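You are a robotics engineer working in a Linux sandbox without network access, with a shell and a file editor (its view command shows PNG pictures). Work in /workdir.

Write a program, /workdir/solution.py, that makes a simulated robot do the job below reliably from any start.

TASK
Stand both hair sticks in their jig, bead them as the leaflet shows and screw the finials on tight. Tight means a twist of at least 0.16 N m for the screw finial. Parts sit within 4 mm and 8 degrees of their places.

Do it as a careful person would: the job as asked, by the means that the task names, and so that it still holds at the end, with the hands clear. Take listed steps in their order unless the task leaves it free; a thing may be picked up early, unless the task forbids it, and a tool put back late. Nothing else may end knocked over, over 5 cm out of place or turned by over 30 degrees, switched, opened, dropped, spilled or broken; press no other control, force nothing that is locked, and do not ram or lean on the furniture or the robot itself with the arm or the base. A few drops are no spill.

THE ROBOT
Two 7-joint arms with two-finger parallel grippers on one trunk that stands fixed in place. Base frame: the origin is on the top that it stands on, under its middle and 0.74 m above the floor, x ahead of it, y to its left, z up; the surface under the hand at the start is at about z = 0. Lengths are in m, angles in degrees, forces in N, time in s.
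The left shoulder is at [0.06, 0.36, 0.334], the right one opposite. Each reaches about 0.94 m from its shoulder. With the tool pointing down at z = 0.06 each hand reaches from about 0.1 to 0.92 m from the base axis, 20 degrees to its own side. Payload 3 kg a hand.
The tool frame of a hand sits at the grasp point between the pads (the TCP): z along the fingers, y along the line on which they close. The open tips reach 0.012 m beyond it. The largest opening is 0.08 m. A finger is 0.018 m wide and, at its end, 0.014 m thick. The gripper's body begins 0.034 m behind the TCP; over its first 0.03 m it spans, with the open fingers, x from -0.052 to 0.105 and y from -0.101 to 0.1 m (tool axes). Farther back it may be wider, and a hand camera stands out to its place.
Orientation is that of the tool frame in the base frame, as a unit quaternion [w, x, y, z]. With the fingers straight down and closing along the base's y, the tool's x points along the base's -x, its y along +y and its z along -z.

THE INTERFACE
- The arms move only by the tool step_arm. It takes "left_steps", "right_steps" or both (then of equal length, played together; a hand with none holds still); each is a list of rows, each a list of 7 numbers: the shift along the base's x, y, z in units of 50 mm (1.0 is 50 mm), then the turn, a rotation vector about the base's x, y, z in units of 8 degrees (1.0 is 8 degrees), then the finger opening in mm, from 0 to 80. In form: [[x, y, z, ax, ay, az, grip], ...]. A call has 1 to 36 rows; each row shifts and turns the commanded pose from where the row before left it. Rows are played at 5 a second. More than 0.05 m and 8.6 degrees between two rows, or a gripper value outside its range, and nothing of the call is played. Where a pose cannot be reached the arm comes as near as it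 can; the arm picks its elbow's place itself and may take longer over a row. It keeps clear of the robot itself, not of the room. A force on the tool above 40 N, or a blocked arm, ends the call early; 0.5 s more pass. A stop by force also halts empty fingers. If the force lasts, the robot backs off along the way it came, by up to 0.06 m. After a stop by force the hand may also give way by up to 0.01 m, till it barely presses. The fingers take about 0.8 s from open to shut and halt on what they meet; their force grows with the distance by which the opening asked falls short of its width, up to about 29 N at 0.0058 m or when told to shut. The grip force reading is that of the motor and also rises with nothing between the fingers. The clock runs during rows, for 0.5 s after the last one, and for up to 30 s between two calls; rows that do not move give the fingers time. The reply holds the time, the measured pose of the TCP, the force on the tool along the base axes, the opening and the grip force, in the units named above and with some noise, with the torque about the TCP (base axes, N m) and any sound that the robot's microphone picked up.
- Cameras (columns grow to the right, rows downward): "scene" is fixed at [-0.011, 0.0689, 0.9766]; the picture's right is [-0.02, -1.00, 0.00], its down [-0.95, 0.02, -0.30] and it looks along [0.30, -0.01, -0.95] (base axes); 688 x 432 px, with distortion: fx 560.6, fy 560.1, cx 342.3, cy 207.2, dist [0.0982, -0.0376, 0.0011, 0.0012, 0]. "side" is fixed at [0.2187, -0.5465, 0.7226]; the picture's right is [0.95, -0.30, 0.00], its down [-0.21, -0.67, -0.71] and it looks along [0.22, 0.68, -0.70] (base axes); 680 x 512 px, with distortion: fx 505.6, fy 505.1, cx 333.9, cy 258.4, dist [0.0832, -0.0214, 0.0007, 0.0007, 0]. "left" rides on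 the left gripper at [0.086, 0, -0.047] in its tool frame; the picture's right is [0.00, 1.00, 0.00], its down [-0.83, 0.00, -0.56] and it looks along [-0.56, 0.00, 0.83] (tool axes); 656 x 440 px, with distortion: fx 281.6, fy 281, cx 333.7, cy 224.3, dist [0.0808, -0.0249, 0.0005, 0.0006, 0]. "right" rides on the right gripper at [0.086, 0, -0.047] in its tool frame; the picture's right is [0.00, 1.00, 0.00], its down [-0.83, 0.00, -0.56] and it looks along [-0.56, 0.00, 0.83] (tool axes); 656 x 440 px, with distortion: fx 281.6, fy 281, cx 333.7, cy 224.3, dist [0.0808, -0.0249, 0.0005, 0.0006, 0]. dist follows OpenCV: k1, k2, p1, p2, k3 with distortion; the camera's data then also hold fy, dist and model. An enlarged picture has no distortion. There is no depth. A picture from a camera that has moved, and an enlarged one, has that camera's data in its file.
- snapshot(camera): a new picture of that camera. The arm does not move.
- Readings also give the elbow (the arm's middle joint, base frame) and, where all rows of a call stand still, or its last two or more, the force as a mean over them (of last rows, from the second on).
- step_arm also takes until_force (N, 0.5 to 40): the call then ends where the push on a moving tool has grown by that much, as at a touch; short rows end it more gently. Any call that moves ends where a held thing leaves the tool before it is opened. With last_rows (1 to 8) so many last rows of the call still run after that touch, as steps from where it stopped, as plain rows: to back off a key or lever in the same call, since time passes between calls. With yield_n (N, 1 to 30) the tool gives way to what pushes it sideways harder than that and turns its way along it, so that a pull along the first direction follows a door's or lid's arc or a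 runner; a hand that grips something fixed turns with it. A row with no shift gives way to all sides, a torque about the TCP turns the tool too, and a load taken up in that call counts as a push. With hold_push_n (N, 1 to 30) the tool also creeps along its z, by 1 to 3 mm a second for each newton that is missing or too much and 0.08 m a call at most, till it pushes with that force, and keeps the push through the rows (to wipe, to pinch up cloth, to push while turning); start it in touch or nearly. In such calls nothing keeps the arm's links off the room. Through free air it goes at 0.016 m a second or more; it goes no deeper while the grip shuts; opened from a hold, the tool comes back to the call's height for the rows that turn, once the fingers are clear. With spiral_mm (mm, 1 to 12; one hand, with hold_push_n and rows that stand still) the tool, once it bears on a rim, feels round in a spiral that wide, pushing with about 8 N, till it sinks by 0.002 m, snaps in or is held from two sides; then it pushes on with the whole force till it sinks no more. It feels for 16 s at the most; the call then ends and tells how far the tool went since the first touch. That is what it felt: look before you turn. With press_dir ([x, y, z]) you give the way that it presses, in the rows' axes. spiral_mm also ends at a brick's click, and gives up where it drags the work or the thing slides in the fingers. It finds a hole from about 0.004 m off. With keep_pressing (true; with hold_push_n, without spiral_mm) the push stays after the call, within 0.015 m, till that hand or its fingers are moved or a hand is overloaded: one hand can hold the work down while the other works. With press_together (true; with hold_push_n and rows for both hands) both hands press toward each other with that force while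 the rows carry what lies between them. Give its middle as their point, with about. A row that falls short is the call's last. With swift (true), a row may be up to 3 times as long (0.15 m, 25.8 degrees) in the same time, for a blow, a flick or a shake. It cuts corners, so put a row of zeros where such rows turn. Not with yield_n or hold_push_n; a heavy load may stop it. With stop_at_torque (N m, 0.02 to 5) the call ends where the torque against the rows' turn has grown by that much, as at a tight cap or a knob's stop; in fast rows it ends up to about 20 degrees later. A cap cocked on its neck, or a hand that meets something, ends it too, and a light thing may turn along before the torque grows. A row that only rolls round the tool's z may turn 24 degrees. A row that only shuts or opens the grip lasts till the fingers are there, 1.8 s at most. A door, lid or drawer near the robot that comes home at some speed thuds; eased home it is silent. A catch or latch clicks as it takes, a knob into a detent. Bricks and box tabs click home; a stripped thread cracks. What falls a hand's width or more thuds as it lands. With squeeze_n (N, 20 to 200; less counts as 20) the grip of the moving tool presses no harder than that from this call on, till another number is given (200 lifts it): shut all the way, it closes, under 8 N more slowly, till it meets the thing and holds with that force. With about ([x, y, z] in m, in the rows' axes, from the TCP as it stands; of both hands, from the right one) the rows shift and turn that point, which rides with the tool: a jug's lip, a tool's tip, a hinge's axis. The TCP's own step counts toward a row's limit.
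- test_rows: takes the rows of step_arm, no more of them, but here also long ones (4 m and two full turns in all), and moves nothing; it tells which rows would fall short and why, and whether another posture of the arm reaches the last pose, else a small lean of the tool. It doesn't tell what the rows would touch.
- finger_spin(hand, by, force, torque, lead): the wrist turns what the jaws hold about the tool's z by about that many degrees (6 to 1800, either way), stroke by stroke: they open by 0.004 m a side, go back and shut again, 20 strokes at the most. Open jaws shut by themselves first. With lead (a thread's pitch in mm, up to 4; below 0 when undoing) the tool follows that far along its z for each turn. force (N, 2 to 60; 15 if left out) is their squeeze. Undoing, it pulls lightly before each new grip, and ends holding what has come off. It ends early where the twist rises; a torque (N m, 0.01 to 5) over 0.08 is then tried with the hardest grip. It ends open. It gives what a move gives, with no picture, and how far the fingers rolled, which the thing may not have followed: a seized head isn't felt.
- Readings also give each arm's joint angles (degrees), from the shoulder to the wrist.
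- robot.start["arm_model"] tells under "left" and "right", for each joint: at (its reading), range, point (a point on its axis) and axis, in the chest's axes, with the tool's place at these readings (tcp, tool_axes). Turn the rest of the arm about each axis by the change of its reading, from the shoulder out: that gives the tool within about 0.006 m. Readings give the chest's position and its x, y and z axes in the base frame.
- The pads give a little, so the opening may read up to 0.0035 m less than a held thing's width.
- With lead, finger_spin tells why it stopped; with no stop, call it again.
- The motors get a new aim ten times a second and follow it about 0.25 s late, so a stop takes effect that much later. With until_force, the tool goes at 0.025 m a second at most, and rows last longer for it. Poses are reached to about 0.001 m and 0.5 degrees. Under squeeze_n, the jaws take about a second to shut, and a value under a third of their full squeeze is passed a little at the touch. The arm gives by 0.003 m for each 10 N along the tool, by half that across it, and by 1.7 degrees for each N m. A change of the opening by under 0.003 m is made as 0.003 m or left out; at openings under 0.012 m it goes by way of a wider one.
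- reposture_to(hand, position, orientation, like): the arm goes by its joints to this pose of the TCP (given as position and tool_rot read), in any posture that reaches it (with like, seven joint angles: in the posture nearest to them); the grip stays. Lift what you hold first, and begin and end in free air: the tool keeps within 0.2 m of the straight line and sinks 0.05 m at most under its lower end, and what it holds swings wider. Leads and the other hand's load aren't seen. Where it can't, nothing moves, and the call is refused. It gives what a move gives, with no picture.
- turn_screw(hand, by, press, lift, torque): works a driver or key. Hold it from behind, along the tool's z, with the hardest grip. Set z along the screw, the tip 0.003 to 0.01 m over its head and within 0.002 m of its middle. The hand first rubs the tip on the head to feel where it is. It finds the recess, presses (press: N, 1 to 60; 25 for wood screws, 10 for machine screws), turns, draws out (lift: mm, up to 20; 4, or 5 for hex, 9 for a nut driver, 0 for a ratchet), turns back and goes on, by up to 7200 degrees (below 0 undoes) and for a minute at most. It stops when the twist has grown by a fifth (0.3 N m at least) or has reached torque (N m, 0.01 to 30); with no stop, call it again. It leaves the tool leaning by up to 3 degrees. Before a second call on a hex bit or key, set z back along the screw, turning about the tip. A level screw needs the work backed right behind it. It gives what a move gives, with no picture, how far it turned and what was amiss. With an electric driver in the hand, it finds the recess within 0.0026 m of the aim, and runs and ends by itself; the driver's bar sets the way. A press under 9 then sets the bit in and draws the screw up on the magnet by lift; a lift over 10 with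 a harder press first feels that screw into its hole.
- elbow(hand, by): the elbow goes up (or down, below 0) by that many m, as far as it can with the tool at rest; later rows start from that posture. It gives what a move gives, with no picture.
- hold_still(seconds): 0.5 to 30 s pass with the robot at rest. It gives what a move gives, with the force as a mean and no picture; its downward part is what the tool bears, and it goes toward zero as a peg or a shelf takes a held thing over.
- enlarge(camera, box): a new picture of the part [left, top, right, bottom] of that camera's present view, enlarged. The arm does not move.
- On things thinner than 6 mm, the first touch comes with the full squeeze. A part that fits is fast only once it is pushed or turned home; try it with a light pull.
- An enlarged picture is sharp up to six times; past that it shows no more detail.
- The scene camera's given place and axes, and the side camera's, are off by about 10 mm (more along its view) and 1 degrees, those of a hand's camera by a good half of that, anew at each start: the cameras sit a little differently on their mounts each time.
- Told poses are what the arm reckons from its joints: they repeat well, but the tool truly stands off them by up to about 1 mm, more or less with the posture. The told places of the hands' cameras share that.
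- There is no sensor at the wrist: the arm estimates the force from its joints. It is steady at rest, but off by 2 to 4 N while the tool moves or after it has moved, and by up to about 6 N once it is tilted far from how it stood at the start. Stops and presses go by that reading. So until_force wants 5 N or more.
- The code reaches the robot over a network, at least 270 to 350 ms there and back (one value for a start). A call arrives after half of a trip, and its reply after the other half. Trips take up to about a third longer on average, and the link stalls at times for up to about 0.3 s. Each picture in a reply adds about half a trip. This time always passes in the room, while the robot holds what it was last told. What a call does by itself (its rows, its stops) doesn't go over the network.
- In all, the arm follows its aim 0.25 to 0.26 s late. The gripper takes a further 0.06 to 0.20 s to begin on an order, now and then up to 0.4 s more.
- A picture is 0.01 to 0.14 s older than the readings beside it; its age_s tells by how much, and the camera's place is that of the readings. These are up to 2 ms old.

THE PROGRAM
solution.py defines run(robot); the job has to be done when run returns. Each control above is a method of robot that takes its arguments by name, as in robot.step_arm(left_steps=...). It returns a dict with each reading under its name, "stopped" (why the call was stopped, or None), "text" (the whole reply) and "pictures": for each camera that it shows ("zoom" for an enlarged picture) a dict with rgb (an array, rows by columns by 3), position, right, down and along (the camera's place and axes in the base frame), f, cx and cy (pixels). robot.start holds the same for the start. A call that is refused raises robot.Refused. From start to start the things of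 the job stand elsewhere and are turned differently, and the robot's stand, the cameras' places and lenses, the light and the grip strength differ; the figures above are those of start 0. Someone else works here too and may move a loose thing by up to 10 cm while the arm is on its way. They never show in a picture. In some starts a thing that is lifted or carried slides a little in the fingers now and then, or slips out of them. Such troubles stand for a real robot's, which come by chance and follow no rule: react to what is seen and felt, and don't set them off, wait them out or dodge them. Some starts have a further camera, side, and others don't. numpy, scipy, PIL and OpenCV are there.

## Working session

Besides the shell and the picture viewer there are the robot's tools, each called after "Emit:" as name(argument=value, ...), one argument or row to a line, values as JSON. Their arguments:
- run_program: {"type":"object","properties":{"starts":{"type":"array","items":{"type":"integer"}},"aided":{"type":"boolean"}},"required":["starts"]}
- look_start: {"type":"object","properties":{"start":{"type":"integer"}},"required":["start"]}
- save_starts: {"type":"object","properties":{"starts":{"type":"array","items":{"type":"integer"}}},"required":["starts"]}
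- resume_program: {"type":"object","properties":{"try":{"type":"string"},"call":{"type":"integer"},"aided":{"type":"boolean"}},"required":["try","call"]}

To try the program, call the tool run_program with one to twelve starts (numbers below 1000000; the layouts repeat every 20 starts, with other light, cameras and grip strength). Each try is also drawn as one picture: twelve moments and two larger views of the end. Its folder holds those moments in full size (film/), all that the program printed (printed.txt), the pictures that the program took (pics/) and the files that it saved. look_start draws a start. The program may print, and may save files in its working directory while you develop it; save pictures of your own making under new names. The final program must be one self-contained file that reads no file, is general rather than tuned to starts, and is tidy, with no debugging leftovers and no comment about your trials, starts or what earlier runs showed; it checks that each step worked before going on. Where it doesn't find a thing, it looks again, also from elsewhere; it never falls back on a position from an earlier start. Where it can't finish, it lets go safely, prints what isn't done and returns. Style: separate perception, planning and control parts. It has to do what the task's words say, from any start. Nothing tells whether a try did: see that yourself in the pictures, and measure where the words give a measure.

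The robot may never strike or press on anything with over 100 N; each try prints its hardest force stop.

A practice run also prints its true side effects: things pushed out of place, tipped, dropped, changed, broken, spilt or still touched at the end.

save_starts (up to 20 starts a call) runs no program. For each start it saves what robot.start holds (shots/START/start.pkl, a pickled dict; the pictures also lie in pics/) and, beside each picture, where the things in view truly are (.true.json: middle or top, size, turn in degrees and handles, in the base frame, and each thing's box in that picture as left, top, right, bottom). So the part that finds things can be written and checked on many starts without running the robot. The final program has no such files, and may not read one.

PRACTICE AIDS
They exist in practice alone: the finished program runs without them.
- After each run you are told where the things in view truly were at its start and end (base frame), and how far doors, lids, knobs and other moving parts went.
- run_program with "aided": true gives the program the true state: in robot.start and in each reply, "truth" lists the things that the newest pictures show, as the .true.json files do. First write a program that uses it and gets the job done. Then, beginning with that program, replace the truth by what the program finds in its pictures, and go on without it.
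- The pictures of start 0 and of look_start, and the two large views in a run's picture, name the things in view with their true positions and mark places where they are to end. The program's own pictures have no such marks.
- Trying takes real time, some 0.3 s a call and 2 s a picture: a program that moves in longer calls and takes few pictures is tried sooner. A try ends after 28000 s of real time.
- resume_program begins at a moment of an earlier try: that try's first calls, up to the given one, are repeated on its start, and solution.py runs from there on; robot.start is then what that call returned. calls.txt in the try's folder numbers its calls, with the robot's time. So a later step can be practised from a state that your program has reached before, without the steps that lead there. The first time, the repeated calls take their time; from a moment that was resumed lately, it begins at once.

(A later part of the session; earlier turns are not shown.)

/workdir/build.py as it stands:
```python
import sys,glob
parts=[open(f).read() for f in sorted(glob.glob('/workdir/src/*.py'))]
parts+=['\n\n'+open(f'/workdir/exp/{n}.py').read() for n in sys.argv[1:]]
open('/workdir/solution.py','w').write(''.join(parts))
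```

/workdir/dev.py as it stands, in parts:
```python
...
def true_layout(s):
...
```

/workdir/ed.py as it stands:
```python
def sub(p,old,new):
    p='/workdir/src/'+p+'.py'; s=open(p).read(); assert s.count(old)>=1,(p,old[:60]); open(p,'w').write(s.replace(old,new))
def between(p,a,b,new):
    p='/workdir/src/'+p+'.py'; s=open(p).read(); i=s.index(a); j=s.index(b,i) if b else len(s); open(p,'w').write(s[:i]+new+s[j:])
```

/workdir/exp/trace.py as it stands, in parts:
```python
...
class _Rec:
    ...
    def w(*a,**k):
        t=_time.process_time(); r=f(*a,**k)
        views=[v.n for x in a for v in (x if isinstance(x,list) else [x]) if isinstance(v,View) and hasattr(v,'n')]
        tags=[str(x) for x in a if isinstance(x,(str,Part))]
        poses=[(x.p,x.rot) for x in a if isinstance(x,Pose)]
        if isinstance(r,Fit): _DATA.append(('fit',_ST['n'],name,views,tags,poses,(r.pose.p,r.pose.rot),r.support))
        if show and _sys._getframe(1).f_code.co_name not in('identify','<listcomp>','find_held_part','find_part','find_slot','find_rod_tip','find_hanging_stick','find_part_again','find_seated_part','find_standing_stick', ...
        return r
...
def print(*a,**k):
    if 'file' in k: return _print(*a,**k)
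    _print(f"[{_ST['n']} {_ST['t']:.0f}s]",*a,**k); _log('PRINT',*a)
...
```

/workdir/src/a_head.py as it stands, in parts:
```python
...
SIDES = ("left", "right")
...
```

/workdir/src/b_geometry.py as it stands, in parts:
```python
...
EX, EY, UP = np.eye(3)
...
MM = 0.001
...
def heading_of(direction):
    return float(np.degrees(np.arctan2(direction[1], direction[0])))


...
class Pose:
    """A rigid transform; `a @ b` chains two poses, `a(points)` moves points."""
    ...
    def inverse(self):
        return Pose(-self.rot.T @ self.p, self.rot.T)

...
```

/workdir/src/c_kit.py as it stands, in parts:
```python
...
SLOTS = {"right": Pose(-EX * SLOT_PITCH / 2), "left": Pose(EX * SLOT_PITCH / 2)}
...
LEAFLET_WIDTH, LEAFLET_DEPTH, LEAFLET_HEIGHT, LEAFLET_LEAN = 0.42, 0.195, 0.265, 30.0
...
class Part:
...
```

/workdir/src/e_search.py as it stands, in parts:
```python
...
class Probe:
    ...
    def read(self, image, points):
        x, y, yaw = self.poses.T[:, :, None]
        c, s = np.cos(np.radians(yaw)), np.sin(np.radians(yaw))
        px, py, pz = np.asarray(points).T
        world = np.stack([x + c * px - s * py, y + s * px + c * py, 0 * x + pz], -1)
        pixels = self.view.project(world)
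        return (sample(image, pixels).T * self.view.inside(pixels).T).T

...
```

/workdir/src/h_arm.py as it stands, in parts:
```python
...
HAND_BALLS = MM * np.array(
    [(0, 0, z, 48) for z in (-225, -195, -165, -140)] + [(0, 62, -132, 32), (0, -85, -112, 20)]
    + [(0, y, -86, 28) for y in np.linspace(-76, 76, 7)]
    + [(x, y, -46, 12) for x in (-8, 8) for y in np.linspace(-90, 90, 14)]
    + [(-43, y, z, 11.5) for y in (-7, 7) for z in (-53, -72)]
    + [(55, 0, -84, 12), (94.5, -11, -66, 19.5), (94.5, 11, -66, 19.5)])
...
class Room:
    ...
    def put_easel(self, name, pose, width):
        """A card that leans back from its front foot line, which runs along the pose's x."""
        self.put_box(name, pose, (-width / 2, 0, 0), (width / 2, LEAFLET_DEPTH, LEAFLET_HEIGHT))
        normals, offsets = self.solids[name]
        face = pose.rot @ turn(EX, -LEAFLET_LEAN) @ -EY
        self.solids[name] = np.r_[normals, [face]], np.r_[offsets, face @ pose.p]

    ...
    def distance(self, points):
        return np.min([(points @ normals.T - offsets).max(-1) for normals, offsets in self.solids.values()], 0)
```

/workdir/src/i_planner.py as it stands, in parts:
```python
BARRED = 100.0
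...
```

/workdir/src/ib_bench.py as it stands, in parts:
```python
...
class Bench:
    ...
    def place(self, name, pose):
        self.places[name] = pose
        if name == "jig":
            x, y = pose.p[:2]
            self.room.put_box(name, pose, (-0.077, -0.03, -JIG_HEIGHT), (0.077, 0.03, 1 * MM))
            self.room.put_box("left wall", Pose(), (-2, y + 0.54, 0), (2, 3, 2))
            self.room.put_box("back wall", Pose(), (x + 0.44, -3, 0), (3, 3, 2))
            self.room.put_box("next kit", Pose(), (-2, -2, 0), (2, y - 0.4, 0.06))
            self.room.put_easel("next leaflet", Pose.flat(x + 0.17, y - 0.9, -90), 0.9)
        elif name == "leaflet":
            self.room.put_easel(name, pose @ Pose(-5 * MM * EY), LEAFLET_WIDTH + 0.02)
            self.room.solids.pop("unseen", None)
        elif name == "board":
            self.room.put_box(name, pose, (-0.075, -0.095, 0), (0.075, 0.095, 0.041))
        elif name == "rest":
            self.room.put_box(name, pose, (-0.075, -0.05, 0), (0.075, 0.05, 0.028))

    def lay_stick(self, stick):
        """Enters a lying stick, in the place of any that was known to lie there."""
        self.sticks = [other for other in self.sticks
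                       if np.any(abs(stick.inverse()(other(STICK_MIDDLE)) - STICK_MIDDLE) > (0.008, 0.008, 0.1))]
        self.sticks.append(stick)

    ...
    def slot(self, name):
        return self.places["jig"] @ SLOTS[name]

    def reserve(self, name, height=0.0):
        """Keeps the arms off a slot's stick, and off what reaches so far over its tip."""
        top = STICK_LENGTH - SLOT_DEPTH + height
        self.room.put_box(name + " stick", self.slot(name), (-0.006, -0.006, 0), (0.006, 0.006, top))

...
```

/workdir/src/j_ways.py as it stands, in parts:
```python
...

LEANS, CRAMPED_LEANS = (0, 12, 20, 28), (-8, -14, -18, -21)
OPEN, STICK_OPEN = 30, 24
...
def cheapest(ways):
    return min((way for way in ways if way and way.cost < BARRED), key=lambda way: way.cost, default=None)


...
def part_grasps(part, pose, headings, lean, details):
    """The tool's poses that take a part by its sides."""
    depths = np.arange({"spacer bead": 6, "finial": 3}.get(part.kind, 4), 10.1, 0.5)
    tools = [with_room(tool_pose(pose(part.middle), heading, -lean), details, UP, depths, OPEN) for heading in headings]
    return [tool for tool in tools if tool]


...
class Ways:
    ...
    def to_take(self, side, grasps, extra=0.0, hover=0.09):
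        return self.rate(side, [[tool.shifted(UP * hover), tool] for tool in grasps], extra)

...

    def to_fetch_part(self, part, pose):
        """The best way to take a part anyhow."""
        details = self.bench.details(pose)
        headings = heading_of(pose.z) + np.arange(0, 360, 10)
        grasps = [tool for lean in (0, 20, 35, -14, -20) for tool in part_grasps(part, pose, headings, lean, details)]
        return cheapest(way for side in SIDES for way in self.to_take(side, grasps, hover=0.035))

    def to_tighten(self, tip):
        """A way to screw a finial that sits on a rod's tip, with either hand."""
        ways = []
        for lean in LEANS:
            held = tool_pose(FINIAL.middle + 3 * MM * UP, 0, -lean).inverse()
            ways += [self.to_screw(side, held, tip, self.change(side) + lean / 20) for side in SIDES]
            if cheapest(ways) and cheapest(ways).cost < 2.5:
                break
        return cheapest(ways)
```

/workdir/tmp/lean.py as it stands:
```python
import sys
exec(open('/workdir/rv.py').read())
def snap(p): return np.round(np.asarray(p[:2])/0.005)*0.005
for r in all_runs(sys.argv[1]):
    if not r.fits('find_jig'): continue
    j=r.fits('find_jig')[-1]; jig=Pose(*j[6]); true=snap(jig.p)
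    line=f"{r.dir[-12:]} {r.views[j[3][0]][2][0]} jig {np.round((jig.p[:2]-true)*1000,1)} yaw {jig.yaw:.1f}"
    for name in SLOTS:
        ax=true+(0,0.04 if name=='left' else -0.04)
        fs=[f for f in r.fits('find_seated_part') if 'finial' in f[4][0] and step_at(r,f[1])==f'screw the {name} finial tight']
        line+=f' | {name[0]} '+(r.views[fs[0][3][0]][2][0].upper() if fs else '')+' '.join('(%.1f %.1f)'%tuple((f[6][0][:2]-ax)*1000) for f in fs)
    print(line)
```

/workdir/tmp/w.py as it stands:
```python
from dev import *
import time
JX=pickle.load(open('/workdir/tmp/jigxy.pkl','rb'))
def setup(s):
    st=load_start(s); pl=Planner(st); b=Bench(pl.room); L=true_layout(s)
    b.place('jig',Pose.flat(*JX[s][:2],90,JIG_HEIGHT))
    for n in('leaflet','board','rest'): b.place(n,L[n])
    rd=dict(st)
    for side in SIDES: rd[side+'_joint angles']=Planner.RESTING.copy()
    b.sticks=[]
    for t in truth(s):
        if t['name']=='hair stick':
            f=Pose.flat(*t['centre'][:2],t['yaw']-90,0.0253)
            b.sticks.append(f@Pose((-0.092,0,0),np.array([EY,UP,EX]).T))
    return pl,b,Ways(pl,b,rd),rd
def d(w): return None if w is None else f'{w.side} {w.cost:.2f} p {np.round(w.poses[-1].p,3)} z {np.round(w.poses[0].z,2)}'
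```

View /workdir/tmp/m.png

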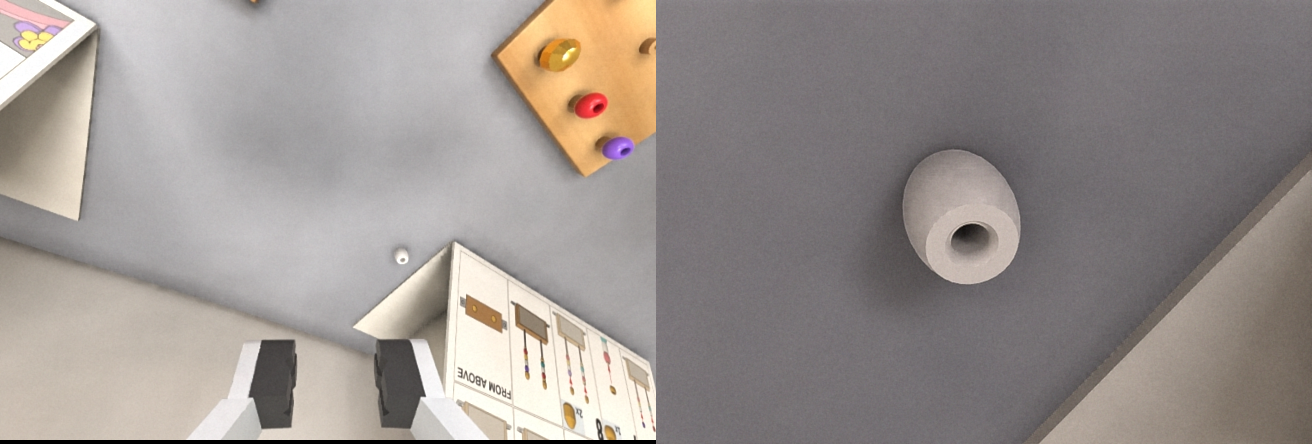

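```bash
cd /workdir; sed -n 1,30p runs/031_start152/trace.txt | grep -v " \. " | cut -c1-200; python3 - <<E
exec(open('tmp/w.py').read())
for s in range(20):
    L=true_layout(s); print(s, np.round(JX[s][:2],3), 'leaflet',np.round(L['leaflet'].p[:2],3), round(L['leaflet'].yaw), 'board',np.round(L['board'].p[:2],2), 'rest', np.round(L['rest'].p[:2],2))
E
```

```text
[  0    0.0] ===== look at the bench
[ 11   12.0] settle_mount  None 0.0s
[ 21   25.5] settle_mount  None 0.0s
[ 25   25.5] to_look  None 0.0s
[ 25   25.5] to_look  way left cost 0.05 n 2 p (374.1 310.0 412.6) z [-0.56  0.   -0.83] j [  5. -20.   1. 126.   4. 108.   6.] 0.8s
[ 30   35.0] to_look  way left cost 1.58 n 2 p (303.7 432.8 205.7) z [-0.21 -0.12 -0.97] j [ -7. -35. -14. 169.  -5.  59.  17.] 0.4s
[ 33   41.3] search jig [33] 1.000; (282.0 477.0 0.0) yaw 90.0 0.1s
[ 36   44.4] find_jig [34, 36] sup 0.86 p (284.9 480.2 66.1) z [ 0. -0.  1.] yaw 90.1 0.2s
[ 36   44.4] ===== stand the right stick
[ 36   44.4] to_look  way left cost 0.15 n 2 p (207.3 690.5 212.6) z [-0.49 -0.28 -0.83] j [-40.  -3. -18. 140. -17.  75. -19.] 0.3s
[ 39   48.5] search rest [39] 0.971; (153.0 700.0 0.0) yaw -68.0 0.2s
[ 39   48.5] search stick [39] 0.902; (133.0 671.6 0.0) yaw -68.0; 0.872; (181.0 697.6 0.0) yaw -69.0; 0.777; (123.0 702.6 0.0) yaw -70.0 0.7s
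0 [0.281 0.085] leaflet [0.495 0.041] -81 board [ 0.28 -0.15] rest [0.26 0.33]
1 [0.238 0.03 ] leaflet [0.441 0.133] -85 board [ 0.14 -0.18] rest [0.27 0.29]
2 [ 0.276 -0.022] leaflet [ 0.521 -0.051] -89 board [ 0.36 -0.23] rest [0.35 0.24]
3 [0.237 0.027] leaflet [0.454 0.113] -85 board [ 0.27 -0.17] rest [0.35 0.26]
4 [0.288 0.029] leaflet [ 0.464 -0.089] -78 board [ 0.21 -0.16] rest [0.26 0.29]
5 [0.233 0.034] leaflet [0.375 0.15 ] -83 board [ 0.27 -0.17] rest [0.13 0.16]
6 [0.275 0.467] leaflet [0.478 0.456] -103 board [0.29 0.24] rest [0.21 0.76]
7 [ 0.289 -0.011] leaflet [0.531 0.037] -89 board [ 0.34 -0.22] rest [0.28 0.23]
8 [ 0.288 -0.021] leaflet [0.463 0.066] -83 board [ 0.32 -0.27] rest [0.22 0.17]
9 [0.234 0.041] leaflet [0.444 0.051] -96 board [ 0.27 -0.21] rest [0.3  0.22]
10 [0.3   0.075] leaflet [0.459 0.162] -102 board [ 0.24 -0.16] rest [0.27 0.29]
11 [ 0.286 -0.039] leaflet [ 0.494 -0.082] -85 board [ 0.34 -0.25] rest [0.27 0.26]
12 [0.289 0.477] leaflet [0.518 0.503] -94 board [0.28 0.28] rest [0.15 0.7 ]
13 [0.29  0.071] leaflet [0.468 0.165] -81 board [ 0.19 -0.12] rest [0.25 0.31]
14 [0.234 0.029] leaflet [ 0.449 -0.052] -97 board [ 0.28 -0.22] rest [0.26 0.27]
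15 [ 0.229 -0.018] leaflet [0.477 0.01 ] -92 board [ 0.34 -0.22] rest [0.35 0.1 ]
16 [0.234 0.039] leaflet [0.462 0.072] -90 board [ 0.34 -0.19] rest [0.29 0.24]
17 [0.276 0.085] leaflet [ 0.461 -0.033] -83 board [ 0.31 -0.17] rest [0.22 0.24]
18 [ 0.28  -0.012] leaflet [ 0.451 -0.065] -93 board [ 0.31 -0.22] rest [0.29 0.22]
19 [0.22  0.034] leaflet [0.456 0.046] -89 board [ 0.24 -0.17] rest [0.35 0.24]
```

```bash
cd /workdir; nproc; cat > tmp/w7.py <<'E'
exec(open('tmp/w.py').read())
import sys,time
s=12
pl,b,ways,rd=setup(s); b.sticks=[]
for n in SLOTS: b.reserve(n); b.tips[n]=Pose(b.slot(n).p+UP*0.129)
L=b.places['leaflet']; part=Part('white','barrel bead')
print(L.inverse()(np.array([0.5485,0.2528,0])))
pose=Pose((0.5485,0.2528,0))
details=b.details(pose)
for lean in (0,12,20,28,35,40,45,48,-8,-14,-17,-20,-23,-26):
    g=part_grasps(part,pose,np.arange(0,360,10),lean,details)
    out=[]
    for side in SIDES:
        ws=ways.to_take(side,g,hover=0.035)
        out.append([(round(heading_of(-w.poses[1].x)),round(w.cost,1)) for w in ws if w.cost<BARRED])
    # hand only
    gaps=[(pl.room.distance(t(HAND_BALLS[:,:3]))-HAND_BALLS[:,3]).min() for t in g]
    print(lean,len(g),'best hand gap %.1f'%(1000*max(gaps,default=-1)),out,flush=True)
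E
python3 - < tmp/w7.py
```

```text
2
[0.2472 0.0481 0.    ]
0 12 best hand gap -19.8 [[], []]
12 10 best hand gap -9.4 [[], []]
20 9 best hand gap -6.7 [[], []]
28 9 best hand gap -5.4 [[], []]
35 9 best hand gap -3.3 [[], []]
40 7 best hand gap -1.3 [[], []]
45 6 best hand gap -3.6 [[], []]
48 6 best hand gap -0.3 [[], []]
-8 10 best hand gap -18.9 [[], []]
-14 10 best hand gap -13.4 [[], []]
-17 10 best hand gap -10.4 [[], []]
-20 9 best hand gap -7.0 [[], []]
-23 9 best hand gap -3.6 [[], []]
-26 9 best hand gap -0.2 [[], []]
```

```bash
cd /workdir; python3 - <<'E'
exec(open('ed.py').read())
sub('ib_bench','''            self.room.put_easel(name, pose @ Pose(-5 * MM * EY), LEAFLET_WIDTH + 0.02)
''','''            self.fence_leaflet()
''')
sub('ib_bench','''    def lay_stick(self, stick):''','''    def fence_leaflet(self, berth=0.01):
        """Keeps the arms so far off the leaflet's sides."""
        self.room.put_easel("leaflet", self.places["leaflet"] @ Pose(-berth / 2 * EY), LEAFLET_WIDTH + 2 * berth)

    def lay_stick(self, stick):''')
between('j_ways','    def to_fetch_part(self, part, pose):','    def to_tighten','''    def to_fetch_part(self, part, pose):
        """The best way to take a part anyhow; where there is no other, one that comes close by the leaflet."""
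        headings = heading_of(pose.z) + np.arange(0, 360, 10)
        for berth in (0.01, 0.002, -0.006):
            self.bench.fence_leaflet(berth)
            details = self.bench.details(pose)
            grasps = [tool for lean in FETCHING_LEANS for tool in part_grasps(part, pose, headings, lean, details)]
            way = cheapest(way for side in SIDES for way in self.to_take(side, grasps, hover=0.035))
            if way:
                break
        self.bench.fence_leaflet()
        return way

''')
sub('j_ways','LEANS, CRAMPED_LEANS = (0, 12, 20, 28), (-8, -14, -18, -21)','LEANS, CRAMPED_LEANS, FETCHING_LEANS = (0, 12, 20, 28), (-8, -14, -18, -21), (0, 20, 35, 42, -14, -20)')
E
cat ed.py; python3 build.py trace; cat > tmp/w8.py <<'E'
exec(open('tmp/w.py').read())
import sys,time
part=Part('white','barrel bead')
for s in (12,):
    pl,b,ways,rd=setup(s); b.sticks=[]
    for n in SLOTS: b.reserve(n); b.tips[n]=Pose(b.slot(n).p+UP*0.129)
    L=b.places['leaflet']
    for x,y in [(0.2472,0.0481),(0.235,0.0481),(0.225,0.03),(0.25,0.09),(0.26,0.13),(0.235,0.1),(0.1,-0.012),(0.0,-0.02),(-0.1,-0.012),(-0.24,0.05)]:
        pose=Pose(L(np.array([x,y,0]))*(1,1,0)); t=time.time()
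        print(s,x,y,d(ways.to_fetch_part(part,pose)),'%.0fs'%(time.time()-t),flush=True)
E
python3 - < tmp/w8.py
```

```text
def sub(p,old,new):
    p='/workdir/src/'+p+'.py'; s=open(p).read(); assert s.count(old)>=1,(p,old[:60]); open(p,'w').write(s.replace(old,new))
def between(p,a,b,new):
    p='/workdir/src/'+p+'.py'; s=open(p).read(); i=s.index(a); j=s.index(b,i) if b else len(s); open(p,'w').write(s[:i]+new+s[j:])
12 0.2472 0.0481 left 2.46 p [0.548 0.253 0.014] z [-0.2   0.54 -0.82] 6s
12 0.235 0.0481 left 2.35 p [0.549 0.265 0.014] z [-0.23  0.63 -0.74] 6s
12 0.225 0.03 left 1.38 p [0.532 0.276 0.014] z [ 0.    0.67 -0.74] 5s
12 0.25 0.09 left 2.80 p [0.59  0.247 0.014] z [ 0.06  0.34 -0.94] 7s
12 0.26 0.13 left 2.45 p [0.629 0.234 0.014] z [ 0.12  0.32 -0.94] 5s
12 0.235 0.1 None 6s
12 0.1 -0.012 left 5.97 p [0.499 0.404 0.018] z [ 0.24  0.   -0.97] 1s
12 0.0 -0.02 left 1.08 p [0.498 0.504 0.014] z [ 0.34 -0.06 -0.94] 2s
12 -0.1 -0.012 left 2.04 p [0.513 0.603 0.018] z [ 0.24  0.   -0.97] 1s
12 -0.24 0.05 left 2.66 p [0.584 0.739 0.014] z [ 0.22 -0.26 -0.94] 7s
```

```bash
cd /workdir; cat runs/031_start151/printed.txt; grep -n "screw the right\|start a finial on the left" runs/031_start151/trace.txt; python3 - '031' < tmp/lean.py
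```

```text
[163 278s] Trouble at 'thread a yellow barrel bead on the right stick': the left hand is empty
[488 869s] The right finial took a twist of 0.21 N m.
[575 1076s] The left finial took a twist of 0.20 N m.
[578 1084s] Both hair sticks are done.
real 1904s cpu 100s
405:[385  636.6] ===== screw the right finial tight
519:[488  869.0] ===== start a finial on the left stick
031_start140 r jig [-0.1 -0.4] yaw 89.9 | r R(-0.7 -0.8) (-0.3 0.1) | l R(0.1 -0.2) (0.0 -0.7)
031_start141 r jig [ 1.2 -0.8] yaw 89.9 | r L(0.3 0.2) (1.1 0.1) | l R(0.7 -0.7) (0.8 -0.4)
031_start143 r jig [0.2 0.4] yaw 89.9 | r L(-0.2 -0.4) (-0.2 0.5) | l R(-0.0 0.2) (0.7 0.3)
031_start144 r jig [ 0.  -0.6] yaw 90.0 | r L(-0.6 0.4) (-0.3 0.1) | l R(0.2 -0.7) (-1.2 -1.2)
031_start146 l jig [0.  0.2] yaw 90.1 | r L(0.1 0.3) (-0.0 0.7) | l L(-0.2 0.0) (0.3 -1.9) (-0.8 -0.1)
031_start147 r jig [ 0.6 -0.3] yaw 89.8 | r L(0.0 0.7) (0.5 0.4) | l L(-0.2 -0.2) (-0.5 0.8)
031_start148 r jig [0.5 0.1] yaw 90.0 | r L(0.5 0.7) (0.8 0.1) | l L(0.2 0.2) (0.5 -0.2)
031_start149 r jig [-0.1  0. ] yaw 90.0 | r L(0.1 0.6) (-1.8 -0.3) | l R(-0.8 0.6) (-0.5 -0.1)
031_start150 r jig [-0.1  0. ] yaw 89.9 | r L(-0.0 0.3) (0.5 -0.4) | l R(-0.2 1.0) (-0.7 0.2)
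031_start151 r jig [0.2 0.7] yaw 89.9 | r L(-0.3 0.3) (-2.1 1.2) (-2.8 1.3) (-3.6 0.7) (-4.8 1.3) | l L(-0.4 0.6) (-0.0 -0.2)
031_start152 l jig [-0.1  0.2] yaw 90.1 | r  | l 
031_start158 r jig [0.9 0.5] yaw 89.9 | r L(0.1 0.9) (0.5 0.3) | l L(0.2 1.0) (0.8 0.0)
```

```bash
cd /workdir; sed -n 405,520p runs/031_start151/trace.txt | cut -c1-170 | grep -v "set_grip" | sed -n '1,12p;30,80p'
```

```text
[385  636.6] ===== screw the right finial tight
[385  636.6] to_tighten  way left cost 0.87 n 11 p (285.0 -85.1 231.0) z [ 0.  0. -1.] j [ 54.  -0.   9. 135.   0.  45.  63.] 1.6s
[386  642.7]  . l repo run/tighten_finial (290.8 -56.6 290.2) g30.0 F [0.6, -0.1, -0.9] Mz -0.09 gf 0.1 j [54, -12, 8, 141, 0, 44, -57]
[387  646.5]  . l repo run/tighten_finial (285.4 -84.9 231.0) g30.0 F [0.7, -0.5, 0.8] Mz -0.08 gf 0.0 j [50, 0, 13, 135, 0, 45, 64]
[388  647.5]  . l step run/tighten_finial (285.4 -84.8 231.1) g30.0 F [0.8, -0.6, 1.0] Mz -0.1 gf 0.0
[390  649.7]  . l step foot/look_twice (284.4 -35.2 231.2) g30.0 F [-0.4, -1.2, -0.3] Mz -0.01 gf 0.1
[391  649.7] find_seated_part gold finial [389, 391] sup 0.94 p (284.7 -59.7 191.4) z [0. 0. 1.] yaw 0.6 0.7s
[392  654.1]  . l step surround/descend (285.0 -60.1 200.3) g30.0 F [0.9, -0.9, 1.6] Mz -0.11 gf 0.0
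[393  655.5]  . l step drive/move (285.9 -59.1 200.3) g30.0 F [0.4, -1.3, 1.6] Mz -0.2 gf 0.1
[395  661.5]  . l step drive/move (285.3 -59.7 199.8) g17.9 F [0.6, -0.8, -1.0] Mz 0.04 gf 32.0
[396  662.9] let_go  0.000 0.0s
[397  667.5]  . l step drive/move (285.5 -59.3 199.7) g29.9 F [1.5, -0.2, -1.5] Mz -0.01 gf 0.0
[421  737.8]  . l step drive/move (285.7 -59.7 200.3) g30.1 F [0.7, -0.4, 0.0] Mz -0.06 gf 0.1
[423  743.8]  . l step drive/move (285.1 -59.9 199.7) g17.8 F [0.3, -0.7, -0.2] Mz -0.07 gf 31.4
[424  745.2] let_go  -0.010 0.0s
[425  749.6]  . l step drive/move (285.5 -59.7 199.8) g29.8 F [1.3, -1.3, -1.1] Mz -0.02 gf 0.1
[427  755.5]  . l step drive/move (285.4 -60.0 199.6) g18.1 F [1.2, 0.3, 0.2] Mz 0.15 gf 32.4
[428  756.9] let_go  0.160 0.0s
[429  759.1]  . l step drive/move (285.5 -59.4 199.6) g30.1 F [0.7, -0.6, -0.6] Mz -0.02 gf 0.0
[431  764.3]  . l step drive/move (285.5 -59.7 199.6) g18.1 F [1.6, -1.7, 0.2] Mz 0.23 gf 32.1
[432  765.7] let_go  0.280 0.0s
[433  768.3]  . l step drive/move (285.9 -59.5 199.5) g30.1 F [1.1, -0.9, 0.0] Mz 0.06 gf 0.0
[435  773.7]  . l step drive/move (285.5 -59.7 200.0) g17.8 F [1.5, -0.7, 0.0] Mz -0.01 gf 31.4
[436  775.3] let_go  0.080 0.0s
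[437  777.4]  . l step drive/move (285.4 -59.8 200.0) g29.8 F [0.5, -0.1, 1.1] Mz -0.04 gf 0.1
[439  782.8]  . l step drive/move (285.6 -59.5 200.5) g18.0 F [2.0, -2.0, -0.1] Mz 0.16 gf 31.6
[440  784.2] let_go  0.210 0.0s
[441  788.8]  . l step drive/move (285.3 -59.3 200.1) g30.0 F [1.2, -0.5, 0.5] Mz 0.05 gf 0.0
[443  794.2]  . l step drive/move (285.4 -59.9 200.6) g17.9 F [1.6, 0.2, 2.1] Mz 0.28 gf 31.7
[444  796.8]  . l step square_stick/move (285.6 -59.4 200.7) g17.9 F [1.2, -1.3, 3.3] Mz -0.09 gf 32.1
[445  798.3] let_go  -0.070 0.0s
[446  800.3]  . l step right_stick/move (285.8 -59.2 200.3) g29.9 F [2.1, -0.2, 0.0] Mz 0.0 gf 0.2
[448  804.3]  . l step right_stick/move (285.6 -59.6 199.8) g20.9 F [1.0, 0.0, 1.9] Mz -0.04 gf 0.0
[449  806.9]  . l step right_stick/move (285.7 -59.5 199.9) g20.9 F [0.7, -0.3, -1.0] Mz -0.07 gf 0.0
[451  809.5]  . l step run/tighten_finial (285.4 -59.1 230.0) g29.9 F [0.8, 0.0, -0.4] Mz -0.12 gf 0.0
[452  810.8]  . l step foot/look_twice (285.4 -34.9 231.1) g29.9 F [1.2, -1.9, -0.2] Mz -0.14 gf 0.1
[454  812.9]  . l step foot/look_twice (285.7 -85.3 231.3) g29.9 F [1.4, 1.9, 0.3] Mz -0.11 gf 0.2
[455  812.9] find_seated_part gold finial [453, 455] sup 0.86 p (282.9 -58.8 187.7) z [-0.  0.  1.] yaw 1.2 0.6s
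[456  817.1]  . l step surround/descend (283.5 -59.1 200.3) g29.9 F [1.1, 0.4, 1.2] Mz -0.03 gf 0.1
[457  818.5]  . l step right_stick/move (285.2 -59.3 200.4) g29.9 F [0.1, 0.5, 0.0] Mz -0.09 gf 0.1
[459  822.5]  . l step right_stick/move (285.2 -59.6 200.1) g20.9 F [0.9, -1.0, -0.2] Mz 0.0 gf 0.0
[460  825.1]  . l step right_stick/move (285.4 -59.4 200.3) g20.9 F [1.2, -1.2, -1.3] Mz -0.01 gf 0.1
[462  827.9]  . l step run/tighten_finial (285.4 -59.0 229.7) g29.9 F [1.0, 0.6, -1.5] Mz -0.15 gf 0.1
[463  829.3]  . l step foot/look_twice (285.3 -35.3 230.7) g29.9 F [0.1, -1.0, 0.1] Mz -0.08 gf 0.0
[465  831.3]  . l step foot/look_twice (284.8 -85.0 230.8) g29.9 F [1.4, 0.8, -0.1] Mz 0.05 gf 0.0
[466  831.3] find_seated_part gold finial [464, 466] sup 0.77 p (282.2 -58.7 188.0) z [-0.  0.  1.] yaw 2.5 0.9s
[467  835.9]  . l step surround/descend (282.2 -58.9 200.1) g29.9 F [1.6, -1.3, 0.4] Mz -0.04 gf 0.1
[468  837.3]  . l step right_stick/move (284.8 -59.4 200.2) g29.9 F [0.5, -1.1, -0.2] Mz -0.13 gf 0.1
[470  841.3]  . l step right_stick/move (284.9 -59.7 200.0) g20.9 F [0.4, 0.1, 0.4] Mz -0.1 gf 0.0
[471  844.0]  . l step right_stick/move (285.0 -59.4 200.1) g20.9 F [-0.2, -1.0, 0.3] Mz -0.01 gf 0.1
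[473  846.6]  . l step run/tighten_finial (284.5 -58.9 230.2) g29.9 F [1.5, -0.6, -1.6] Mz 0.01 gf 0.0
[474  848.1]  . l step foot/look_twice (284.5 -35.4 230.8) g29.9 F [0.3, -1.2, 0.0] Mz -0.06 gf 0.1
[476  850.2]  . l step foot/look_twice (284.6 -85.4 231.0) g29.9 F [1.5, 1.4, -0.4] Mz -0.02 gf 0.0
[477  850.2] find_seated_part gold finial [475, 477] sup 0.87 p (281.4 -59.3 187.7) z [-0.  0.  1.] yaw 3.1 0.9s
[478  854.8]  . l step surround/descend (280.5 -59.7 200.2) g29.9 F [1.4, -0.3, 0.7] Mz 0.04 gf 0.1
[479  856.2]  . l step right_stick/move (284.9 -59.2 200.2) g29.9 F [-0.5, -0.1, 0.2] Mz -0.02 gf 0.1
[481  860.2]  . l step right_stick/move (285.0 -59.5 199.9) g20.9 F [-0.4, 0.3, 0.2] Mz -0.07 gf 0.0
[482  862.9]  . l step right_stick/move (285.1 -59.4 199.9) g20.9 F [2.4, -0.5, 0.3] Mz -0.04 gf 0.0
[484  865.4]  . l step run/tighten_finial (285.0 -59.2 230.3) g29.9 F [0.7, -1.3, -1.5] Mz -0.11 gf 0.1
[485  866.8]  . l step foot/look_twice (284.4 -35.2 230.6) g29.9 F [1.1, -1.4, -0.1] Mz -0.02 gf 0.1
[487  869.0]  . l step foot/look_twice (284.9 -85.2 231.1) g29.9 F [0.3, 1.8, -1.1] Mz -0.14 gf 0.1
[488  869.0] find_seated_part gold finial [486, 488] sup 0.60 p (280.2 -58.7 188.0) z [-0.  0.  1.] yaw 5.2 1.0s
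[488  869.0] PRINT The right finial took a twist of 0.21 N m.
```

```bash
cd /workdir; ls -t exp | head -20; ls -t runs | head -3; cat $(ls -t exp/*.py | sed -n 1p); echo ------; cat $(ls -t exp/*.py | sed -n 2p); cat src/g_shapes.py | head -70
```

```text
e9.py
trace.py
e11.py
e10.py
e8.py
e7.py
e5.py
e6.py
e4.py
e3.py
rec.py
e2.py
e1.py
base.py
031_start143
031_start146
031_start141
# experiment: the first push of the right finial is judged a miss; the first aim of the left one is off by 3 mm
_sor=Job.set_on_rod; _aim=Job.aim_part; _E={'miss':0}
def _sor2(self,hand,part,name,way,depth):
    if part is FINIAL and name=='right': depth=0.02
    return _sor(self,hand,part,name,way,depth)
def _aim2(self,hand,part,name,way):
    tool=_aim(self,hand,part,name,way)
    if part is FINIAL and name=='left' and not _E['miss']: _E['miss']=1; return tool.shifted(3*MM*EX)
    return tool
Job.set_on_rod=_sor2; Job.aim_part=_aim2
_lf=Scout.lifted
def _lf2(self,hand,name,height):
    r=_lf(self,hand,name,height); print('lifted',name,r); return r
Scout.lifted=_lf2
------
import pickle as _pk, sys as _sys, time as _time, traceback as _tb
_LOG=open('trace.txt','w'); _DATA=[]; _ST={'t':0.,'n':0}
def _log(*a): print(f"[{_ST['n']:3d} {_ST['t']:6.1f}]",*a,file=_LOG,flush=True)
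def _f(p): return '('+' '.join(f'{v*1000:.1f}' for v in p)+')'
class _Rec:
    def __init__(s,r): s._r=r; s.start=r.start; s.Refused=r.Refused
    def __getattr__(s,n):
        f=getattr(s._r,n)
        def g(**kw):
            _ST['n']+=1
            try: out=f(**kw)
            except s.Refused as e: _ST['n']-=1; _log('REFUSED',n,e,kw.get('like'),kw.get('position')); raise
            _ST['t']=out.get('time',_ST['t'])
            if n in('step_arm','reposture_to'):
                side=kw.get('hand') or ('left' if 'left_steps' in kw else 'right')
                extra=[l[:160] for l in out['text'].split('\n') if not l.startswith(('left_','right_','chest','time','left joints','right joints'))]
                who=[f.name for f in _tb.extract_stack()[:-1] if f.name not in('call','play','glide','reach','rise','go','start','g','w','hop','travel','_att2','attempt')][-2:]
                _log(' .',side[0],n[:4],'/'.join(who),_f(out[side+'_position']),'g%.1f'%(out[side+'_grip_width']*1000),'F',out[side+'_wrist_force'],'Mz',out[side+'_moment'][2],'gf',out[side+'_grasp_force'],*(['j',np.round(out[side+'_joint angles']).astype(int).tolist()] if n[0]=='r' else []),*extra)
            if out.get('truth'): _ST['truth']=out['truth']; _DATA.append(('truth',_ST['n'],out['truth']))
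            return out
        return g
_placed=Eye.placed
def _pl(self,picture):
    v=_placed(self,picture); v.n=_ST['n']; _DATA.append(('view',v.n,self.hand.side,(v.pose.p,v.pose.rot),(v.tool.p,v.tool.rot),v.boxes)); return v
Eye.placed=_pl
def _desc(r):
    if isinstance(r,Fit): return f'sup {r.support:.2f} p {_f(r.pose.p)} z {np.round(r.pose.z,3)} yaw {r.pose.yaw:.1f}'
    if isinstance(r,Way): return f'way {r.side} cost {r.cost:.2f} n {len(r.poses)} p {_f(r.poses[0].p)} z {np.round(r.poses[0].z,2)} j {np.round(r.joints)}'
    if isinstance(r,Pose): return _f(r.p)+f' yaw {r.yaw:.1f}'
    if isinstance(r,(tuple,list)): return '; '.join(_desc(x) for x in r[:5])
    if isinstance(r,View): return f'#{getattr(r,"n","?")}'
    if isinstance(r,float): return f'{r:.3f}'
    return str(r)
def _watch(owner,name,show=True):
    f=getattr(owner,name) if isinstance(owner,type) else owner[name]
    def w(*a,**k):
        t=_time.process_time(); r=f(*a,**k)
        views=[v.n for x in a for v in (x if isinstance(x,list) else [x]) if isinstance(v,View) and hasattr(v,'n')]
        tags=[str(x) for x in a if isinstance(x,(str,Part))]
        poses=[(x.p,x.rot) for x in a if isinstance(x,Pose)]
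        if isinstance(r,Fit): _DATA.append(('fit',_ST['n'],name,views,tags,poses,(r.pose.p,r.pose.rot),r.support))
        if show and _sys._getframe(1).f_code.co_name not in('identify','<listcomp>','find_held_part','find_part','find_slot','find_rod_tip','find_hanging_stick','find_part_again','find_seated_part','find_standing_stick','find_stick_again','to_tighten','to_take_part','to_take_for_standing','<genexpr>'): _log(name,*tags,views or '',_desc(r),f'{_time.process_time()-t:.1f}s')
        return r
    setattr(owner,name,w) if isinstance(owner,type) else owner.__setitem__(name,w)
for _n in [n for n in list(globals()) if n.startswith('find') or n=='search']: _watch(globals(),_n)
for _n in [n for n in vars(Ways) if n.startswith('to_') and n!='to_take']: _watch(Ways,_n)
_watch(Eye,'settle_mount'); _watch(Screwing,'let_go')
_rb=Scout.read_board
def _rb2(self): _rb(self); _log('board',[str(p) for p,_ in self.bench.parts])
Scout.read_board=_rb2
_print=print
def print(*a,**k):
    if 'file' in k: return _print(*a,**k)
    _print(f"[{_ST['n']} {_ST['t']:.0f}s]",*a,**k); _log('PRINT',*a)
_att=Job.attempt
def _att2(self,step): _log('=====',step.title); return _att(self,step)
Job.attempt=_att2
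_run=run
def run(robot):
    t=_time.time()
    try: _run(_Rec(robot))
    finally: _pk.dump(_DATA,open('data.pkl','wb')); _print(f'real {_time.time()-t:.0f}s cpu {_time.process_time():.0f}s')


# ======================================================================================
# Perception: the shapes that are fitted
# ======================================================================================

class Wire:
    """Straight edges, given in mm by their two ends, that show from wherever they are looked at."""

    def __init__(self, edges, step=0.8):
        points, tangents = [], []
        for first, last in np.array(edges, float):
            count = int(np.linalg.norm(last - first) / step) + 1
            points += list(np.linspace(first, last, 2 * count + 1)[1::2] * MM)
            tangents += [unit(last - first)] * count
        self.points, self.tangents = np.array(points), np.array(tangents)

    def outline(self, eye):
        return self.points, self.tangents


class Solid:
    """A body made of convex pieces, each given in mm by points on its surface.

    `top` and `foot` are edges on its end faces, which show only where the face does. Nothing shows
    under the height `lowest`.
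    """

    def __init__(self, *pieces, step=1.0, top=(), foot=(), lowest=-np.inf):
        self.pieces = [np.array(piece, float) * MM for piece in pieces]
        self.hull = np.concatenate(self.pieces)
        self.step, self.lowest = step * MM, lowest * MM
        self.faces = [(normal, Wire(edges)) for normal, edges in ((UP, top), (-UP, foot)) if edges]

    def outline(self, eye):
        facing = turn_onto(self.hull.mean(0) - eye, UP)

        def flattened(points):
            local = (points - eye) @ facing.T
            return np.float32(1000 * local[:, :2] / np.maximum(local[:, 2:], 1e-3))

        loops = [piece[cv2.convexHull(flattened(piece), returnPoints=False)[:, 0]] for piece in self.pieces]
        found = [wire.outline(eye) for normal, wire in self.faces if unit(eye - wire.points[0]) @ normal > 0.2]
        for loop in loops:
            sides = np.roll(loop, -1, 0) - loop
            lengths = np.linalg.norm(sides, axis=1)
            marks = np.arange(self.step / 2, lengths.sum(), self.step)
            side = np.searchsorted(np.cumsum(lengths), marks)
            tangents = unit(sides[side])
            points = loop[side] + tangents * (marks - np.cumsum(lengths)[side] + lengths[side])[:, None]
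            free = points[:, 2] > self.lowest
            for other in loops:
                if other is not loop:
                    border = flattened(other)
                    free &= [cv2.pointPolygonTest(border, tuple(map(float, spot)), True) < -2
                             for spot in flattened(points)]
            found.append((points[free], tangents[free]))
        return tuple(np.concatenate(column) for column in zip(*found))


def turned(profile, sides=72):
    """Points on a surface of revolution, from (height, radius) pairs."""
    angles = np.linspace(0, 2 * np.pi, sides, endpoint=False)
    return [(radius * np.cos(a), radius * np.sin(a), z) for z, radius in profile for a in angles]


# The edges of a finger's dark pad that the hand camera sees; y counts outward from its face.
PAD_EDGES = np.array([[(6.67, 1.05, 10.23), (7.29, 8.02, 9.93)], [(8.80, 9.44, -5.46), (8.69, 9.51, 6.53)],
                      [(-8.75, 1.00, -6.48), (-8.81, 7.01, -6.60)], [(-8.85, 0.06, -5.84), (-8.76, -0.03, -0.54)],
                      [(-8.92, 0.04, 5.00), (-8.70, 0.04, 7.49)], [(-6.04, 0.08, 10.93), (-3.07, 0.06, 11.19)]])
```

```bash
cd /workdir; cat exp/e11.py; echo ------; cat exp/e10.py; sed -n 70,130p src/g_shapes.py; cat src/ga_eye.py
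```

```text
import pickle
def run(robot):
    job=Job(robot); H=job.hands; pl=job.ways.planner
    pl.room.solids.pop('unseen')
    for h in H.values(): h.rise(max(0.42-h.pose.p[2],0))
    for h in H.values(): h.park()
    R,L=H['right'],H['left']; R.set_grip(30)
    t=tool_pose(np.array([0.3,-0.15,0.33]),0,0); R.go(job.ways.best('right',[[t]]))
    pt=R.pose(np.array([0.06,0,-0.06])); out=[]
    w=cheapest(job.ways.rate('left',[[viewpoint(pt,0.36,270,e)] for e in (0,5,10,175,170)],0,R.joints))
    print(w.cost); L.go(w)
    v=L.eye.zoom(R.pose(np.array([(0.11,0,-0.1),(0,0,0.01),(-0.05,0,-0.03)])),0.02)
    pickle.dump((v.rgb,v.pose.p,v.pose.rot,R.pose.p,R.pose.rot,v.project(R.pose(np.array([(x,0,z) for x in np.arange(-60,131,10) for z in np.arange(-120,11,10)])*MM))),open('cam.pkl','wb'))
------
def run(robot):
    class P: arms={'left':None,'right':None}
    globals()['Eye']=lambda *a: None
    rd=dict(robot.start); r=robot.hold_still(seconds=0.5); rd.update(r)
    h=Hand(robot,'left',rd,P); h.grip=30
    log=open('tq.txt','w')
    def tr():
        t=robot.snapshot(camera='left')['truth']
        return [x['yaw'] for x in t if x['name'] in('hair stick','screw finial') and abs(x['centre'][1]+0.01)<0.01 and x['centre'][2]>0.09]
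    c=np.array([0.2851,-0.0103,0.1877]); rot=h.pose.rot; rot=turn_onto(rot[:,2],-UP)@rot
    h.reach(Pose(c+UP*0.045,rot))
    class W: poses=[0]*11
    h.reach(Pose(c+UP*12*MM,rot),stride=0.005)
    s=Screwing(h,W,c,c)
    for swing,limits in((2.5,(0.14,0.18,0.22,0.26,0.30,0.34)),(15,(0.22,0.22))):
      for limit in limits:
        for k in range(3):
            a,t,st=s.stroke(80-7*k if swing<5 else 240,swing,limit)
            print(swing,limit,f'turned {a:.0f} twist {t:.2f}',st,tr(),file=log,flush=True)
    for k in range(6):
        a=s.angle; s.square_stick(); print('square',round(s.angle-a),tr(),file=log,flush=True)
        s.move(s.angle+4)
                      [(-8.92, 0.04, 5.00), (-8.70, 0.04, 7.49)], [(-6.04, 0.08, 10.93), (-3.07, 0.06, 11.19)]])


def pads(opening, fingers=(-1, 1)):
    """The pads in the tool's frame, at an opening in mm."""
    return Wire(np.concatenate([(PAD_EDGES + (0, opening / 2, 0)) * (1, finger, 1) for finger in fingers]))


def hand_boxes(opening):
    """Corners (tool frame) of boxes round the parts of the hand that can hide things from its camera."""
    half = opening / 2
    finger = [((-9, half + 0.5, -7), (9, half + 15, 11.5)), ((-10.5, half + 7, -40), (10.5, half + 27, -6))]
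    boxes = [np.array(box) * (1, side, 1) for box in finger for side in (-1, 1)]
    return np.array(boxes + [((-31, -100, -90), (31, 100, -38))]) * MM


def ring(height, radius, sides=36):
    corners = np.array(turned([(height, radius)], sides))
    return list(zip(corners, np.roll(corners, -1, 0)))


def rectangle(x, length, width, corner):
    """The four sides of a level rectangle round a point of the x axis, each cut short by `corner` at its ends."""
    a, b = length / 2, width / 2
    return ([[(x - a + corner, y, 0), (x + a - corner, y, 0)] for y in (-b, b)]
            + [[(x + end, corner - b, 0), (x + end, b - corner, 0)] for end in (-a, a)])


def blade_section(height, width):
    corner = np.array([(np.cos(a), np.sin(a)) for a in np.radians([0, 30, 60, 90])]) * 0.6
    return [(i * (width / 2 - 0.6 + x), j * (1.9 + y), height) for x, y in corner for i in (-1, 1) for j in (-1, 1)]


def bead_shape(height, waist, end, round_sides=False):
    """A bead standing on its foot: radius at its waist and at its ends, and the rims of its end faces."""
    levels = np.linspace(-1, 1, 21)
    radii = np.sqrt(waist ** 2 - (levels * height / 2) ** 2) if round_sides else waist - (waist - end) * levels ** 2
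    top, foot = (ring(z, 3.46) + ([] if round_sides else ring(z, end)) for z in (height, 0))
    return Solid(turned(zip((levels + 1) * height / 2, radii)), step=0.5, top=top, foot=foot)


def rod_shape(length):
    """The free end of a rod, from its tip down."""
    profile = (-length / MM - 5, 2.0), (-1.2, 2.0), (0, 1.0)
    return Solid(turned(profile, 32), step=0.3, top=ring(0, 1.0, 18), lowest=-length / MM)


BLADE = blade_section(0, 3.0) + blade_section(14, 7.8) + blade_section(109, 7.8)
COLLAR = turned([(109, 4.5), (112, 5.75), (115, 6.0)], 48)
ROD = turned([(115, 2.0), (182.8, 2.0), (184, 1.0)], 32)
STICK_SHAPE = Solid(BLADE, COLLAR, ROD)
EDGEWISE_SHAPE = Solid(np.array(BLADE)[:, [1, 0, 2]], COLLAR, ROD)
STOOD_SHAPE = Solid(blade_section(56, 7.8) + blade_section(109, 7.8), COLLAR, ROD)
BLADE_SHAPE = Solid(BLADE, COLLAR, step=0.7)
JIG_SHAPE = Wire(rectangle(0, 149.55, 55.7, 3) + rectangle(-40, 9.37, 6.3, 1) + rectangle(40, 9.37, 6.3, 1), 1.5)
SLOT_SHAPE = Wire(rectangle(0, 9.37, 6.3, 1), 0.3)
PART_SHAPES = {"round bead": bead_shape(15, 8.98, 4.97, round_sides=True),
               "barrel bead": bead_shape(16.1, 7.5, 6.0),
               "spacer bead": bead_shape(8.1, 7.98, 6.2),
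               "finial": Solid(turned([(0, 5.5), (3, 9.5), (13, 9.5), (19, 5.0), (21, 0.0)], 12), step=0.5,
                               top=ring(19, 5.0, 12), foot=ring(0, 5.5, 12) + ring(0, 2.25, 24))}


# ======================================================================================
# Perception: a hand's camera
# ======================================================================================

TOLD_MOUNT = Pose((0.0858, 0, -0.0474), turn(EY, -34.22) @ turn(UP, 90))


class Eye:
    """Takes a hand camera's pictures and places them by where the camera truly sits on the hand."""

    def __init__(self, robot, hand):
        self.robot, self.hand = robot, hand
        self.lens = View(robot.start["pictures"][hand.side])
        self.offset = self.lens.pose.p - (hand.pose @ TOLD_MOUNT).p
        self.mount = TOLD_MOUNT
        self.calibrated = False

    def placed(self, picture):
        view = View(picture)
        view.tool = view.pose.shifted(-self.offset) @ TOLD_MOUNT.inverse()
        view.pose = view.tool @ self.mount
        view.boxes = hand_boxes(self.hand.opening)
        return view

    def look(self):
        return self.placed(self.robot.snapshot(camera=self.hand.side)["pictures"][self.hand.side])

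    def zoom(self, points, margin=0.0):
        """An enlarged picture that holds the given points and a margin round them."""
        self.lens.pose = self.hand.pose @ self.mount
        corners = np.array(list(itertools.product((-margin, margin), repeat=3)))
        pixels = self.lens.project((np.atleast_2d(points)[:, None] + corners).reshape(-1, 3))
        size = np.array([self.lens.width, self.lens.height], float)
        pixels = np.clip(pixels, 0, size)
        half = size * np.clip((np.ptp(pixels, axis=0) / size).max(), 1 / 6, 1) / 2
        middle = np.clip((pixels.min(0) + pixels.max(0)) / 2, half, size - half)
        box = [int(round(v)) for v in (*(middle - half), *(middle + half))]
        return self.placed(self.robot.enlarge(camera=self.hand.side, box=box)["pictures"]["zoom"])

    def sight_pads(self, view, fingers):
        view = view.from_tool()
        view.boxes = view.boxes[:0]
        return view, pads(min(self.hand.opening, 80.0), fingers)

    def find_pads(self):
        """Roughly places the camera on the hand, by both pads in one picture."""
        self.mount = TOLD_MOUNT
        sightings = [self.sight_pads(self.zoom(self.hand.pose(pads(self.hand.opening).points), 14 * MM), (-1, 1))]
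        rough = scan(sightings, Pose(), grid((0, 16, 1.3), (1, 16, 1.3), (2, 16, 1.3)), blur=0.7)
        fit = fit_outline(sightings, rough, (3, 3, 3, 0.3, 0.3, 0.3), reaches=(5, 3, 2))
        self.mount = fit.pose.inverse() @ self.mount

    def study_pads(self):
        """A close picture of each pad."""
        return [self.sight_pads(self.zoom(self.hand.pose(pads(self.hand.opening, [finger]).points), 4 * MM), [finger])
                for finger in (-1, 1)]

    def settle_mount(self, sightings):
        """Finely places the camera on the hand, by close pictures of the pads at several openings."""
        fit = fit_outline(sightings, Pose(), (3, 3, 3, 1.5, 1.5, 1.5), reaches=(14, 9, 5, 3, 2))
        self.mount = fit.pose.inverse() @ self.mount
        self.calibrated = fit.support > 0.8
```

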